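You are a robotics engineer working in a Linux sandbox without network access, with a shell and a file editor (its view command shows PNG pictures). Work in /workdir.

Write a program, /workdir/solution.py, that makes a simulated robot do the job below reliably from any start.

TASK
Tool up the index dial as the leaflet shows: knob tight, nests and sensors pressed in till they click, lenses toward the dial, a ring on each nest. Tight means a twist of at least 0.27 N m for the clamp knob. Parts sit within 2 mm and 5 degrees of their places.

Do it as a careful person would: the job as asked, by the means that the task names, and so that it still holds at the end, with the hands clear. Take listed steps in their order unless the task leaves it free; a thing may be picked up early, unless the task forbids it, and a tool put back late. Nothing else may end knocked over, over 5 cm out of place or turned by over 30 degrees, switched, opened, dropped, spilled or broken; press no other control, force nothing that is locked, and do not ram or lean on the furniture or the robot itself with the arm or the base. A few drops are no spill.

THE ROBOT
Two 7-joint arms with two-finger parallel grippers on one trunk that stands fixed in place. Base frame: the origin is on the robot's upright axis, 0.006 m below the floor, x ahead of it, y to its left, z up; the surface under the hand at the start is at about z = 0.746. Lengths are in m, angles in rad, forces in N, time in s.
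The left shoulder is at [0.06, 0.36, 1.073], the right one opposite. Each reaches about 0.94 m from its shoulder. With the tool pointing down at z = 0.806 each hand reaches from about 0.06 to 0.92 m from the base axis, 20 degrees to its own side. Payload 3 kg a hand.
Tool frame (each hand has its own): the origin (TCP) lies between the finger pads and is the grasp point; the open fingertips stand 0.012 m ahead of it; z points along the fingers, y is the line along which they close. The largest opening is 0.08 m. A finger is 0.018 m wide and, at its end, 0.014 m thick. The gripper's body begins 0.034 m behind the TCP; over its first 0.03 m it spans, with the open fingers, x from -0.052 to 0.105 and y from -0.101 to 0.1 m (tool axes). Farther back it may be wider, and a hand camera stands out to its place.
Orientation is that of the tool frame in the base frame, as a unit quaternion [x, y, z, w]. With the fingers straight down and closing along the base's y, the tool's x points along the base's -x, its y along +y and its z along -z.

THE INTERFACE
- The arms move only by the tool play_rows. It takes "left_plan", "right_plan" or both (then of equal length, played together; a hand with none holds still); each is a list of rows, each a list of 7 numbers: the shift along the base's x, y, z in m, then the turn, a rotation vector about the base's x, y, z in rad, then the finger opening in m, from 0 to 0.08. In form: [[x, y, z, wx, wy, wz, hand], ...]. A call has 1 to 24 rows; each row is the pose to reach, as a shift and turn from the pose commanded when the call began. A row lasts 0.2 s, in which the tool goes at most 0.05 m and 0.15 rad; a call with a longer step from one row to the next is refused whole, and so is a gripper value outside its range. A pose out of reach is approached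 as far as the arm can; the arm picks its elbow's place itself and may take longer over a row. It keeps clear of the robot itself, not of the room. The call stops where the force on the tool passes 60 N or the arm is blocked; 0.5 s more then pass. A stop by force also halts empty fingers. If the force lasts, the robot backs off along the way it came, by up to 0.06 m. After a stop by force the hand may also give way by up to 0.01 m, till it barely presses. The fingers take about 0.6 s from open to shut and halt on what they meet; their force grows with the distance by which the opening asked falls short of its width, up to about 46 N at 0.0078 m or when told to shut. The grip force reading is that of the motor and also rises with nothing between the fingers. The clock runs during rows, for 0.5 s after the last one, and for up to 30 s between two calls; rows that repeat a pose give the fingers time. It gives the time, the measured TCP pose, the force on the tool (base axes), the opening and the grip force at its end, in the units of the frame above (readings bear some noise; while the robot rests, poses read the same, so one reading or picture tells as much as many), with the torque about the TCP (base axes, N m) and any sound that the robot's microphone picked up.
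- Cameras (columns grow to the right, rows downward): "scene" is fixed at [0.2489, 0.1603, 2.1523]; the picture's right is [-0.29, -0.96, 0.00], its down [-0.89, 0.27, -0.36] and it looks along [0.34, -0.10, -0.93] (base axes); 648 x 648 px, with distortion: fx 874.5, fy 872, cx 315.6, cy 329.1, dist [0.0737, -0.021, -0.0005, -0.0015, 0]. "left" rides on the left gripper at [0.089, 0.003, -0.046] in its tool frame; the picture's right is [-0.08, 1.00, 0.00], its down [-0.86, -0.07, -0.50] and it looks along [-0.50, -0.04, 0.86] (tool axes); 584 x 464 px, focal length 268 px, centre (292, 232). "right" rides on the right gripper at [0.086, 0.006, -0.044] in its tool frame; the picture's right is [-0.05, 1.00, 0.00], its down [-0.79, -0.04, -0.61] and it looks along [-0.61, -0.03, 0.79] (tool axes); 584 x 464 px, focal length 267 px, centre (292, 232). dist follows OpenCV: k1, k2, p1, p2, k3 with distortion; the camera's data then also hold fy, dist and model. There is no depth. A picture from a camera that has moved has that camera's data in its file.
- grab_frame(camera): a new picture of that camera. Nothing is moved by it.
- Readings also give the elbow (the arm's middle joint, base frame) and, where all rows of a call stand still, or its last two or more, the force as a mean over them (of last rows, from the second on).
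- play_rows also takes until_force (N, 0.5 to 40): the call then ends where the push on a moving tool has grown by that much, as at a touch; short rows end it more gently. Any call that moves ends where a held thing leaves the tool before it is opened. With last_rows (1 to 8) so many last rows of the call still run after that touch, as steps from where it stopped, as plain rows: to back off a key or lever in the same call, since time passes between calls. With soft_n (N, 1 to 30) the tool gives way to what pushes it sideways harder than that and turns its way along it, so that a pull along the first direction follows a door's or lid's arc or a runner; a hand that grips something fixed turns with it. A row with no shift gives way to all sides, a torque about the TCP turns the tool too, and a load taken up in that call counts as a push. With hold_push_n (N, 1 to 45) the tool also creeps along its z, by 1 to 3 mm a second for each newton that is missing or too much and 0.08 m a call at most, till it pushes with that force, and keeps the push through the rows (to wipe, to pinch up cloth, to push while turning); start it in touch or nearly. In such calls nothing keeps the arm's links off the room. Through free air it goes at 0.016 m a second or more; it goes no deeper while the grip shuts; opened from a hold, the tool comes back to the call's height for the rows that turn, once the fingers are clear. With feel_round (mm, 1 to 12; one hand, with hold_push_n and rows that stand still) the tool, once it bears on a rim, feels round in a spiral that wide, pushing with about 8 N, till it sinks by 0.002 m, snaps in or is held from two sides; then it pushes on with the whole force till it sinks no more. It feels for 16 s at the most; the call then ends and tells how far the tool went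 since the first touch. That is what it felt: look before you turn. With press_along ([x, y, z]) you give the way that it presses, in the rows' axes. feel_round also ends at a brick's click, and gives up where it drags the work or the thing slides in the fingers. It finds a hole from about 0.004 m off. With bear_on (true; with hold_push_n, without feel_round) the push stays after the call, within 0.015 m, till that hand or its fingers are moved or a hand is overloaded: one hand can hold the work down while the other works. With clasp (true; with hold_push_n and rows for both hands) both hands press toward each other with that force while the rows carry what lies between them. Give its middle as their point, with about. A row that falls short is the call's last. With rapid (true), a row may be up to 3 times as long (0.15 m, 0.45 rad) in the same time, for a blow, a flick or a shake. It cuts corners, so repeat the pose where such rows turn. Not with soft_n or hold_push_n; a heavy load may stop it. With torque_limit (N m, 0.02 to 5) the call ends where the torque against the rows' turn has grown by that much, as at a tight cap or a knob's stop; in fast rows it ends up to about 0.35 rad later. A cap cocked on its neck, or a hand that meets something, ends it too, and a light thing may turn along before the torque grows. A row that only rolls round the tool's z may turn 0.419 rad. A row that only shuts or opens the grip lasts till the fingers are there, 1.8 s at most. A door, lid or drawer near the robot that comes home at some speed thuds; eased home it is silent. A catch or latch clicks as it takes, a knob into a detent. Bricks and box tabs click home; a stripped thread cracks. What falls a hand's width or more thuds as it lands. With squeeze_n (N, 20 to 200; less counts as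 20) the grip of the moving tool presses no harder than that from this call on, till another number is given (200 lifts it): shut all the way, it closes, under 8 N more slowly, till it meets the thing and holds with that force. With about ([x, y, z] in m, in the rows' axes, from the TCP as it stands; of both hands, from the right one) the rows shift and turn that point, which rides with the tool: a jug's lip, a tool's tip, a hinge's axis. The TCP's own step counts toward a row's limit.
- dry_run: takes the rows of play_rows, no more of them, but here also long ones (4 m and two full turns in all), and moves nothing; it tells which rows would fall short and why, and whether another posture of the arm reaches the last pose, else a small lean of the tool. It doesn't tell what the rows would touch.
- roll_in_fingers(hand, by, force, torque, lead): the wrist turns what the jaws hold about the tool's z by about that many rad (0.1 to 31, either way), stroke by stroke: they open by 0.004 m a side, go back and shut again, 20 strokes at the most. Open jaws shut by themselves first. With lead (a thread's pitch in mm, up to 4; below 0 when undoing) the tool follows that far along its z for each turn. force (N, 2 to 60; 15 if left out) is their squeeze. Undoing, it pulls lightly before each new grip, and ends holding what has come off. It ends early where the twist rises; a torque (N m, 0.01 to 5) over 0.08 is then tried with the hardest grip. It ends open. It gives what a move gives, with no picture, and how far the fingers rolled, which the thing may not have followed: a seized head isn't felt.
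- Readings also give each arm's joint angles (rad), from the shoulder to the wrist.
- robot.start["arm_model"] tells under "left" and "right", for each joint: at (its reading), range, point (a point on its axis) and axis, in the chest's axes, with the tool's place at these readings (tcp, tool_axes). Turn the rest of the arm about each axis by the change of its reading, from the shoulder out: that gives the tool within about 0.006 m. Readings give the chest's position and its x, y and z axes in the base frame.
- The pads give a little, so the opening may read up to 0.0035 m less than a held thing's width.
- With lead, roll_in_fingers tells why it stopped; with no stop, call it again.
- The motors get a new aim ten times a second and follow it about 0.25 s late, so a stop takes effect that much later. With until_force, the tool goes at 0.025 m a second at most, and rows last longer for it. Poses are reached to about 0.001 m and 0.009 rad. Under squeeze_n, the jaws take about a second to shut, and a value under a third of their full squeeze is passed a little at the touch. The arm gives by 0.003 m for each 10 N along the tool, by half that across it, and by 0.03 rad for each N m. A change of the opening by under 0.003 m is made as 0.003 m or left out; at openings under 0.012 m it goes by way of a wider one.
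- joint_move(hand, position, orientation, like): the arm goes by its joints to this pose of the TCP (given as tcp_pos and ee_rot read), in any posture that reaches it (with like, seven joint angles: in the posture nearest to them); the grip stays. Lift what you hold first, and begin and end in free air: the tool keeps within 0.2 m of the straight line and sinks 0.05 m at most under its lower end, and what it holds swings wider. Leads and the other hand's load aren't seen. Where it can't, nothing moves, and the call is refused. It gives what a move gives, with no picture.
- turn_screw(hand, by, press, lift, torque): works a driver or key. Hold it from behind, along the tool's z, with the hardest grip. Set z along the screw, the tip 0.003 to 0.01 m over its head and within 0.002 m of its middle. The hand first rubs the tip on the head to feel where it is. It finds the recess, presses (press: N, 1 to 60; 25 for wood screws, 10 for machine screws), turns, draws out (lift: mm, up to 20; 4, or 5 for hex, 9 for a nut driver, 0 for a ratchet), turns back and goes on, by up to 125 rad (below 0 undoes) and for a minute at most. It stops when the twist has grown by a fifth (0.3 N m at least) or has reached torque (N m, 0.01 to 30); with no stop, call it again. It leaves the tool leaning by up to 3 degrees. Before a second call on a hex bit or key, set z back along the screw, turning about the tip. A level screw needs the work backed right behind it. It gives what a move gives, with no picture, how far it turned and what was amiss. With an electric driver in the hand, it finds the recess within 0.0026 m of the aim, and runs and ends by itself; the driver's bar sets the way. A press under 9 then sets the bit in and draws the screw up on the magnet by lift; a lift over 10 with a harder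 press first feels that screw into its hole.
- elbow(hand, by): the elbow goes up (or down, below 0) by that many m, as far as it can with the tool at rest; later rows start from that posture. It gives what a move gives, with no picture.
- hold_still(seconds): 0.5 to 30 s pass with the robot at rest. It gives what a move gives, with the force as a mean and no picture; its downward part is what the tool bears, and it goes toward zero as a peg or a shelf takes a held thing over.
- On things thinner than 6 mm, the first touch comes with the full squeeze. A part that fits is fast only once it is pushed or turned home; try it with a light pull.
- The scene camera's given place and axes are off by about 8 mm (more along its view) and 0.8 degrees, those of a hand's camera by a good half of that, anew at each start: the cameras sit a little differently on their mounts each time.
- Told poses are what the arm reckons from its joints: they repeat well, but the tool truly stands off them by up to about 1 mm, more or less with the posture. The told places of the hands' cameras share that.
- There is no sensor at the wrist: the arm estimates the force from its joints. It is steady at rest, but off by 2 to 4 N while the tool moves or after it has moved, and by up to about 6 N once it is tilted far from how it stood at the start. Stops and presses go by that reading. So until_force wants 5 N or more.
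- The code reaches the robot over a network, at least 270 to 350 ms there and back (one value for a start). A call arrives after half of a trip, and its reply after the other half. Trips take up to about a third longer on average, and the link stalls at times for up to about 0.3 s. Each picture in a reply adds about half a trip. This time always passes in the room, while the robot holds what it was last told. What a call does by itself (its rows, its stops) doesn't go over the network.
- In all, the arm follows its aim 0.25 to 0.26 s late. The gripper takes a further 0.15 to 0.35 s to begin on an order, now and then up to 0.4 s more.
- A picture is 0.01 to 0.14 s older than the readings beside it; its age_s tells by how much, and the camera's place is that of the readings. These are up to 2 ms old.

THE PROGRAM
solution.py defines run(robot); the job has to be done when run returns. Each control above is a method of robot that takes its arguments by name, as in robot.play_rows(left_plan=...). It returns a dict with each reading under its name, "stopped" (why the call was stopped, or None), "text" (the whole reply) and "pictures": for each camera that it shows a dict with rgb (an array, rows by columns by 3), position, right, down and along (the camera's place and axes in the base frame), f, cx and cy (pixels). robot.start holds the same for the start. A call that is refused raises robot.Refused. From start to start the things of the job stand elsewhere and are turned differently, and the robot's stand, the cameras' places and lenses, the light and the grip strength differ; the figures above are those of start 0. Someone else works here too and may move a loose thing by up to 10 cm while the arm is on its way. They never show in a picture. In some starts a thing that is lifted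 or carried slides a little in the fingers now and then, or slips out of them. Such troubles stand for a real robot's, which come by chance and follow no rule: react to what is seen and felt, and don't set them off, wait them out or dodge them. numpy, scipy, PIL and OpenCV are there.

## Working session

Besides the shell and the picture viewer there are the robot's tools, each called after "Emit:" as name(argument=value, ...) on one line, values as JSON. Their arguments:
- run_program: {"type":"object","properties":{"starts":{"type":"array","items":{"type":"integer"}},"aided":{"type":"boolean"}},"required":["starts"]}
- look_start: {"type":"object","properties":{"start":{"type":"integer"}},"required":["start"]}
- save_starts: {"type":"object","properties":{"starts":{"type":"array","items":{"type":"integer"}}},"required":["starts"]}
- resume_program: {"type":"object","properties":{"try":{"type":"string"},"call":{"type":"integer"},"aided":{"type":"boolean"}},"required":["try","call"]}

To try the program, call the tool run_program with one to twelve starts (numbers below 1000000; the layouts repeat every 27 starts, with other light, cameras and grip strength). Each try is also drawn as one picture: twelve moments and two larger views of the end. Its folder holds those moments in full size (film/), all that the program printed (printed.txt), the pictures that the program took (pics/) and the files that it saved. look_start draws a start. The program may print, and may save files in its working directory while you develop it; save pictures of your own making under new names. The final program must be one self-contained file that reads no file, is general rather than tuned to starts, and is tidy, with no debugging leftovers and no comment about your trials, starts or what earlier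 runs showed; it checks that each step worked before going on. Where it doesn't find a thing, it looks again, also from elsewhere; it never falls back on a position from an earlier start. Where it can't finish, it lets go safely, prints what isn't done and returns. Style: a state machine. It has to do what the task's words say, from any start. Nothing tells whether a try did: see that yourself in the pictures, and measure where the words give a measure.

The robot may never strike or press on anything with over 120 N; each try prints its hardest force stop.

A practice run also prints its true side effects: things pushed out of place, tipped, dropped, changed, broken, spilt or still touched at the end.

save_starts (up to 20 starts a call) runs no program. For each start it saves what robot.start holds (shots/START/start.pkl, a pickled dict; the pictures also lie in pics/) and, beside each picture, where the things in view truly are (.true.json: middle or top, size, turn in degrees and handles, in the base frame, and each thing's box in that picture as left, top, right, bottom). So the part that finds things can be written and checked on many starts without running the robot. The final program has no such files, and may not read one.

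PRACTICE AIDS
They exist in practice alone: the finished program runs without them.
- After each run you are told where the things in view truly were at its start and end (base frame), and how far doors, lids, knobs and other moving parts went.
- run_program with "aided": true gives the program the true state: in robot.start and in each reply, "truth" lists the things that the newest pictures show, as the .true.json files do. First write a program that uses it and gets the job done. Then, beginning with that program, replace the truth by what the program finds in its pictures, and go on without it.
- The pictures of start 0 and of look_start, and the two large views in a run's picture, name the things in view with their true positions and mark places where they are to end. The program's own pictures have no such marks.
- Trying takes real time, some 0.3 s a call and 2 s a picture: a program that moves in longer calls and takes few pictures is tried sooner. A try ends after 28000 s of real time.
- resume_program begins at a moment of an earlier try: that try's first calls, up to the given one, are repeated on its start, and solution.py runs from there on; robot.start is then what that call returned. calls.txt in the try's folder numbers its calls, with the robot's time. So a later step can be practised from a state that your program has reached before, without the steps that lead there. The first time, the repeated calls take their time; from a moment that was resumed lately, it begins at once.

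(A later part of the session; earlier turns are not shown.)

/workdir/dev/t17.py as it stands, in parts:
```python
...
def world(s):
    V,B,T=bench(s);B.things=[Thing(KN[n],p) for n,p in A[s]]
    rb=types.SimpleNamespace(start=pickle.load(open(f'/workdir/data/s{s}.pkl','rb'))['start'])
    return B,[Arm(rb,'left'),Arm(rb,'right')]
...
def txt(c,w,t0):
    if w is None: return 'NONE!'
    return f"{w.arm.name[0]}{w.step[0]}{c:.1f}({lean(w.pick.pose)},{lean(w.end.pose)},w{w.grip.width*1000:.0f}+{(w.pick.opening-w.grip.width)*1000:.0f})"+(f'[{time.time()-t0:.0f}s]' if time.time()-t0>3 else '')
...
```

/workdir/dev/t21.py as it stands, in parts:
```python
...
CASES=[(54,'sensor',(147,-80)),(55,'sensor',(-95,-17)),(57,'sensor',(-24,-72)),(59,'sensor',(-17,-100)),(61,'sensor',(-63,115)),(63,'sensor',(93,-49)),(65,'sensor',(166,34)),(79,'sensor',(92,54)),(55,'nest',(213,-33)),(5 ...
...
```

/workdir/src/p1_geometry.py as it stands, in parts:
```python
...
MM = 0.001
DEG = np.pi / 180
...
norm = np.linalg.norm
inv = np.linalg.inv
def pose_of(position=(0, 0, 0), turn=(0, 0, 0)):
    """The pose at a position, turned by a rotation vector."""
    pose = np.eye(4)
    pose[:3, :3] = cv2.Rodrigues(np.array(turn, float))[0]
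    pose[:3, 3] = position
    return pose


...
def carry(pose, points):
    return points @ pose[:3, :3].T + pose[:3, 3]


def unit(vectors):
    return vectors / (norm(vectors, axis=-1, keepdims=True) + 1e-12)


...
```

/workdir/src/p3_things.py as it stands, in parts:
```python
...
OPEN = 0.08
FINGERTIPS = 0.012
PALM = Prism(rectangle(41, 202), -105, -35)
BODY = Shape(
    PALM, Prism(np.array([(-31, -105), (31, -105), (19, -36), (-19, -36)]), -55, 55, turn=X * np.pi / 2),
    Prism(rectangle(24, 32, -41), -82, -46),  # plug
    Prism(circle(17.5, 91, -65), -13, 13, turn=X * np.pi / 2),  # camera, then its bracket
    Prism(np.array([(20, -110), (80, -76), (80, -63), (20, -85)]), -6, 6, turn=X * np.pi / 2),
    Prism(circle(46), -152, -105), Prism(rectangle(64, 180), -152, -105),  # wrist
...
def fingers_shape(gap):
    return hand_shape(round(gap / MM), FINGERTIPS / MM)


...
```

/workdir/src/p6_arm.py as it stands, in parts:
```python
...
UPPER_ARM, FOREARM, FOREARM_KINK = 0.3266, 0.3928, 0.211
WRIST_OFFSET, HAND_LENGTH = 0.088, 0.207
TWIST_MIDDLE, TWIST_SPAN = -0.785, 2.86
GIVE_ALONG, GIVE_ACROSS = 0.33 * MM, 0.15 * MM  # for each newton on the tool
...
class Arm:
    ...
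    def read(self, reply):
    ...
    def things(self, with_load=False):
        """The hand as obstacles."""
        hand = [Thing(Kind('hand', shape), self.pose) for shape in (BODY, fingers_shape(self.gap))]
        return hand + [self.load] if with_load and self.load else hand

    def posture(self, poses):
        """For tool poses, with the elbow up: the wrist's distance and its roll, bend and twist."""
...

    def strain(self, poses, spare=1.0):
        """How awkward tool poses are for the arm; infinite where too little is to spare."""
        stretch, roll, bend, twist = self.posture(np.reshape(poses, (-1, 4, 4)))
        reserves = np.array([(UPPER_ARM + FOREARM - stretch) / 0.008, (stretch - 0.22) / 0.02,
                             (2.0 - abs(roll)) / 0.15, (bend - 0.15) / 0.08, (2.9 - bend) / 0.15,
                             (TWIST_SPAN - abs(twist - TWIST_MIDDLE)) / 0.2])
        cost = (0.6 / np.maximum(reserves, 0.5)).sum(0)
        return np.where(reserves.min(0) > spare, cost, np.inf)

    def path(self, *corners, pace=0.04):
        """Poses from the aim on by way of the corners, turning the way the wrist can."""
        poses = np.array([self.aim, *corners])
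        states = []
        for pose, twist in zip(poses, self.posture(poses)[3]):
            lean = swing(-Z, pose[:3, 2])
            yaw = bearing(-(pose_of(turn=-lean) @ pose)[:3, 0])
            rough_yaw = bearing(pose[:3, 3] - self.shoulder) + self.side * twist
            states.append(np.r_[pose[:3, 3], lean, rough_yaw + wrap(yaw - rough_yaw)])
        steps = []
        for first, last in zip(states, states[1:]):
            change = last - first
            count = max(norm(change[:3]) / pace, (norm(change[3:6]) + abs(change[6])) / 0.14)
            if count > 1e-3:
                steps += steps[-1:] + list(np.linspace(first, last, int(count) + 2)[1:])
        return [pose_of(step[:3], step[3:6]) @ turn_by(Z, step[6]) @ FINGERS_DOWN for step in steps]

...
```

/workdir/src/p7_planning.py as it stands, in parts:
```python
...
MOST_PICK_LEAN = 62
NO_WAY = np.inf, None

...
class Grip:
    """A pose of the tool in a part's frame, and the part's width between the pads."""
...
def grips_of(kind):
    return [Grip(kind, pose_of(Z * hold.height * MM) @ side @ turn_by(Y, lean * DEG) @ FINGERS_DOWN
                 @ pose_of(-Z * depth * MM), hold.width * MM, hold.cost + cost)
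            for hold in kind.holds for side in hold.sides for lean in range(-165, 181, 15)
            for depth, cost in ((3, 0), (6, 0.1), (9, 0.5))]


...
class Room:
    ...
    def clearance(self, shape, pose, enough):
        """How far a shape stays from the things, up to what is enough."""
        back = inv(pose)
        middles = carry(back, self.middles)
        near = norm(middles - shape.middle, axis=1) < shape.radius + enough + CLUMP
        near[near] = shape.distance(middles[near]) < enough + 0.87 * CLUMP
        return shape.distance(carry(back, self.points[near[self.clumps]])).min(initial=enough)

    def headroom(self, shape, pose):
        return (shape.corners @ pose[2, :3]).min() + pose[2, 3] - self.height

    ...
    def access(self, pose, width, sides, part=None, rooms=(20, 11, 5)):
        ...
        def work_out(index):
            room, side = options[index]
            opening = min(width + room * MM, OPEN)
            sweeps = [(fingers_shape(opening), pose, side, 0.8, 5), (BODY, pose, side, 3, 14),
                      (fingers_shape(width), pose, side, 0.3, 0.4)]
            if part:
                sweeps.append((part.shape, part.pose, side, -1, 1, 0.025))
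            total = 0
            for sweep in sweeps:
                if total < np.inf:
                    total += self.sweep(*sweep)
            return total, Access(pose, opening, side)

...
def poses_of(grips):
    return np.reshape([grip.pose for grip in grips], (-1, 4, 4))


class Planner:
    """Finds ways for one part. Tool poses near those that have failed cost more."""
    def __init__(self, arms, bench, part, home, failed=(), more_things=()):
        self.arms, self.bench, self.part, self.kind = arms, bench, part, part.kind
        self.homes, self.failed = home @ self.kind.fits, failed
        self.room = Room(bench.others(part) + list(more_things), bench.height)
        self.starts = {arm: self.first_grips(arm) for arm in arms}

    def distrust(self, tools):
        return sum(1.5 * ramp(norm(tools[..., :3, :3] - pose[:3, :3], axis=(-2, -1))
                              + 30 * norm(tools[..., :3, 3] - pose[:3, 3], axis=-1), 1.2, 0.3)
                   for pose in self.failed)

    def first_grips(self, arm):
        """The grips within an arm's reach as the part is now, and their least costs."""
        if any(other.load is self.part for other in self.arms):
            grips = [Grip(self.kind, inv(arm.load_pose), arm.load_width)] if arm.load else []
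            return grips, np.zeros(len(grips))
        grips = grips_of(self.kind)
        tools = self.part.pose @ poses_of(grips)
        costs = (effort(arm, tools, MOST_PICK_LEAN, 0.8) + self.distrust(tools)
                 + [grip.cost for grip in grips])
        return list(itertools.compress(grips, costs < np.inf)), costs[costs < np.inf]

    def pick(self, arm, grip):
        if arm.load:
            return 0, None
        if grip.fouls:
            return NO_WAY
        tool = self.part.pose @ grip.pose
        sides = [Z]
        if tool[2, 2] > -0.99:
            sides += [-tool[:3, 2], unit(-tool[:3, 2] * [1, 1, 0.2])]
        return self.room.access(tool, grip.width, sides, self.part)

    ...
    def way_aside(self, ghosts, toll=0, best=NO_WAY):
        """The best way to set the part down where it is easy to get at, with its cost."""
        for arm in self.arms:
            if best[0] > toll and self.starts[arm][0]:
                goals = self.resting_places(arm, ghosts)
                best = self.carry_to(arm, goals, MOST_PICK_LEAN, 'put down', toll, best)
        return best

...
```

```bash
cd /workdir && python - <<'E'
p='/workdir/src/p7_planning.py';s=open(p).read()
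s=s.replace('''    def pick(self, arm, grip):
''','''    def try_skewed_grips(self):
        """For a part in a tight spot: adds grips a little askew that keep as clear as can be."""
        def judge(arm, grip, skew):
            pose = grip.pose @ pose_of(skew[:3] * SKEWS[:3], skew[3:] * SKEWS[3:])
            tool = self.part.pose @ pose
            square, (x, y, z) = carry(inv(grip.pose), points)[:, 1], carry(inv(pose), points).T
            bite = min(PAD_END - z[(abs(x) < 8 * MM) & (abs(square - face) < MM)].min(initial=1)
                       for face in (grip.width / 2, -grip.width / 2))
            width = 2 * abs(y[(abs(x) < 9 * MM) & (abs(z) < FINGERTIPS)]).max(initial=0)
            fingers = fingers_shape(width + 5 * MM)
            margins = np.array([
                self.room.clearance(fingers, tool, 0.01) / 2, self.room.headroom(fingers, tool) / 1.2,
                self.room.clearance(BODY, tool, 0.02) / 4, self.room.headroom(BODY, tool) / 4,
                (bite - 2 * MM) / 2.5, (1.4 * grip.width - width) / 3,
                arm.reserves(tool).min() * 1.5 * MM]) / MM
            cost = np.log(np.exp(-2 * np.maximum(margins, -20)).sum()) + 0.15 * skew @ skew
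            return cost + self.distrust(tool), skew, Grip(self.kind, pose, width, 1.5 + cost / 2)

        points, chance = self.kind.shape.points, np.random.default_rng(len(self.failed))
        for arm in self.arms:
            grips = self.starts[arm][0]
            grips = sorted(grips[::1 + 6 * (len(grips) > 700)],
                           key=lambda grip: judge(arm, grip, np.zeros(6))[0])
            for grip in grips[:8] + grips[8:40:4]:
                best = judge(arm, grip, np.zeros(6))
                for stride in np.geomspace(0.6, 0.08, 150):
                    skew = np.clip(best[1] + stride * chance.normal(size=6), -1, 1)
                    best = min(best, judge(arm, grip, skew), key=lambda trial: trial[0])
                self.grips += [best[2]] if best[0] < 0.5 else []
            self.starts[arm] = self.first_grips(arm)

    def pick(self, arm, grip):
''')
s=s.replace('''        grips = grips_of(self.kind)
        tools = self.part.pose @ poses_of(grips)''','''        grips = self.grips
        tools = self.part.pose @ poses_of(grips)''')
s=s.replace('''        self.starts = {arm''','''        self.grips = list(grips_of(self.kind))
        self.starts = {arm''')
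s=s.replace('''NO_WAY = ''','''SKEWS = np.array([6 * MM, 2 * MM, 5 * MM, 18 * DEG, 14 * DEG, 22 * DEG])
NO_WAY = ''')
s=s.replace("(BODY, pose, side, 3, 14)","(BODY, pose, side, 2, 14)")
s=s.replace('''        sides = [Z]
        if tool[2, 2] > -0.99:
            sides += [-tool[:3, 2], unit(-tool[:3, 2] * [1, 1, 0.2])]
''','''        sides = [Z]
        if tool[2, 2] > -0.995:
            sides += [-tool[:3, 2], unit(-tool[:3, 2] * [1, 1, 0.2])]
''')
open(p,'w').write(s)
p='/workdir/src/p6_arm.py';s=open(p).read()
old=s[s.index("    def strain("):s.index("    def path(")]
s=s.replace(old,'''    def reserves(self, poses):
        """What is left to each of the arm's limits at tool poses; 1 is a fair margin."""
        stretch, roll, bend, twist = self.posture(np.reshape(poses, (-1, 4, 4)))
        return np.array([(UPPER_ARM + FOREARM - stretch) / 0.008, (stretch - 0.22) / 0.02,
                         (1.9 - abs(roll)) / 0.15, (bend - 0.2) / 0.08, (2.8 - bend) / 0.15,
                         (TWIST_SPAN - abs(twist - TWIST_MIDDLE)) / 0.2])

    def strain(self, poses, spare=0.45):
        """How awkward tool poses are for the arm; infinite where too little is to spare."""
        reserves = self.reserves(poses)
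        return np.where(reserves.min(0) > spare, (0.6 / np.maximum(reserves, 0.5)).sum(0), np.inf)

''').replace("-0.785, 2.86","-0.785, 2.76")
open(p,'w').write(s)
p='/workdir/src/p3_things.py';s=open(p).read()
s=s.replace("FINGERTIPS = 0.012\n","FINGERTIPS, PAD_END = 0.012, 0.0096\n")
open(p,'w').write(s)
E
cd dev; cat > t22.py <<'E'
from t21 import *
def g(a):
    s,k,c=a
    B,arms=world(s);I=B.things[0].pose;t=min(B.things[6:],key=lambda t:norm(carry(inv(I),t.middle)[:2]*1000-c));t0=time.time()
    P=Planner(arms,B,t,I);P.try_skewed_grips();r=f'{s} {k} {time.time()-t0:.0f}s {np.sort([g.cost for g in P.grips[len(grips_of(t.kind)):]])[:5]} '
    c,w=P.way_aside([]);r+=txt(c,w,t0)
    if w: r+=f' f{P.room.clearance(fingers_shape(w.pick.opening),w.pick.pose,.01)*1000:.1f} b{P.room.clearance(BODY,w.pick.pose,.02)*1000:.1f} reach {w.arm.reserves(w.pick.pose).min():.1f} cost {w.grip.cost:.1f} {w.pick.side}'
    print(r,flush=True)
Pool(2).map(g,CASES+[(77,'sensor',(90,50)),(78,'sensor',(0,70)),(62,'sensor',(0,-70))],1)
E
time python t22.py
```

```text
55 sensor 10s [-0.15 -0.09  0.02  0.08  0.09] lp1.3(17,17,w16+11)[10s] f5.6 b9.2 reach 7.5 cost -0.2 [0. 0. 1.]
54 sensor 11s [0.32 0.64 0.67 0.7  0.85] rp3.4(20,36,w26+20)[11s] f10.0 b6.9 reach 1.4 cost 0.3 [0. 0. 1.]
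57 sensor 9s [1.07 1.11 1.12 1.2  1.21] rp3.5(19,19,w48+20)[10s] f2.7 b10.1 reach 2.7 cost 1.5 [0. 0. 1.]
59 sensor 11s [0.34 0.36 0.4  0.43 0.47] lp1.7(8,8,w49+11)[11s] f4.5 b11.0 reach 6.5 cost 0.5 [0. 0. 1.]
61 sensor 6s [0.21 0.28 0.3  0.32 0.33] rp2.3(10,10,w25+11)[7s] f1.6 b12.5 reach 4.4 cost 0.3 [0. 0. 1.]
65 sensor 7s [] NONE!
63 sensor 14s [0.84 0.84 0.86 0.86 0.89] rp2.8(12,12,w28+20)[15s] f2.4 b7.5 reach 3.1 cost 0.8 [0. 0. 1.]
55 nest 4s [0.69 0.74 0.84 1.02 1.09] rp4.0(34,34,w26+20)[4s] f10.0 b6.0 reach 1.1 cost 0.7 [0. 0. 1.]
79 sensor 10s [0.26 0.46 0.49 0.53 0.57] rp1.6(10,10,w28+20)[11s] f3.9 b8.8 reach 7.6 cost 0.5 [0. 0. 1.]
57 nest 5s [0.18 0.18 0.2  0.23 0.24] lp2.9(29,29,w38+20)[6s] f10.0 b6.7 reach 1.2 cost 0.2 [0. 0. 1.]
77 sensor 7s [-0.33 -0.32 -0.32 -0.26 -0.25] lp0.5(4,4,w25+20)[7s] f5.6 b10.5 reach 4.5 cost -0.3 [0. 0. 1.]
75 nest 9s [0.54 0.61 0.63 0.68 0.74] rp2.3(19,19,w27+20)[9s] f10.0 b8.9 reach 1.8 cost 0.5 [0. 0. 1.]
62 sensor 6s [-1.72 -1.45 -1.37 -1.34 -1.33] lp-0.4(20,11,w40+20)[6s] f8.1 b19.1 reach 10.0 cost -1.4 [0. 0. 1.]
78 sensor 8s [0.39 0.42 0.47 0.51 0.52] rp2.8(32,32,w46+20)[9s] f2.8 b15.7 reach 10.3 cost 0.4 [0. 0. 1.]
real	1m19.722s
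user	2m34.650s
sys	0m1.299s
```

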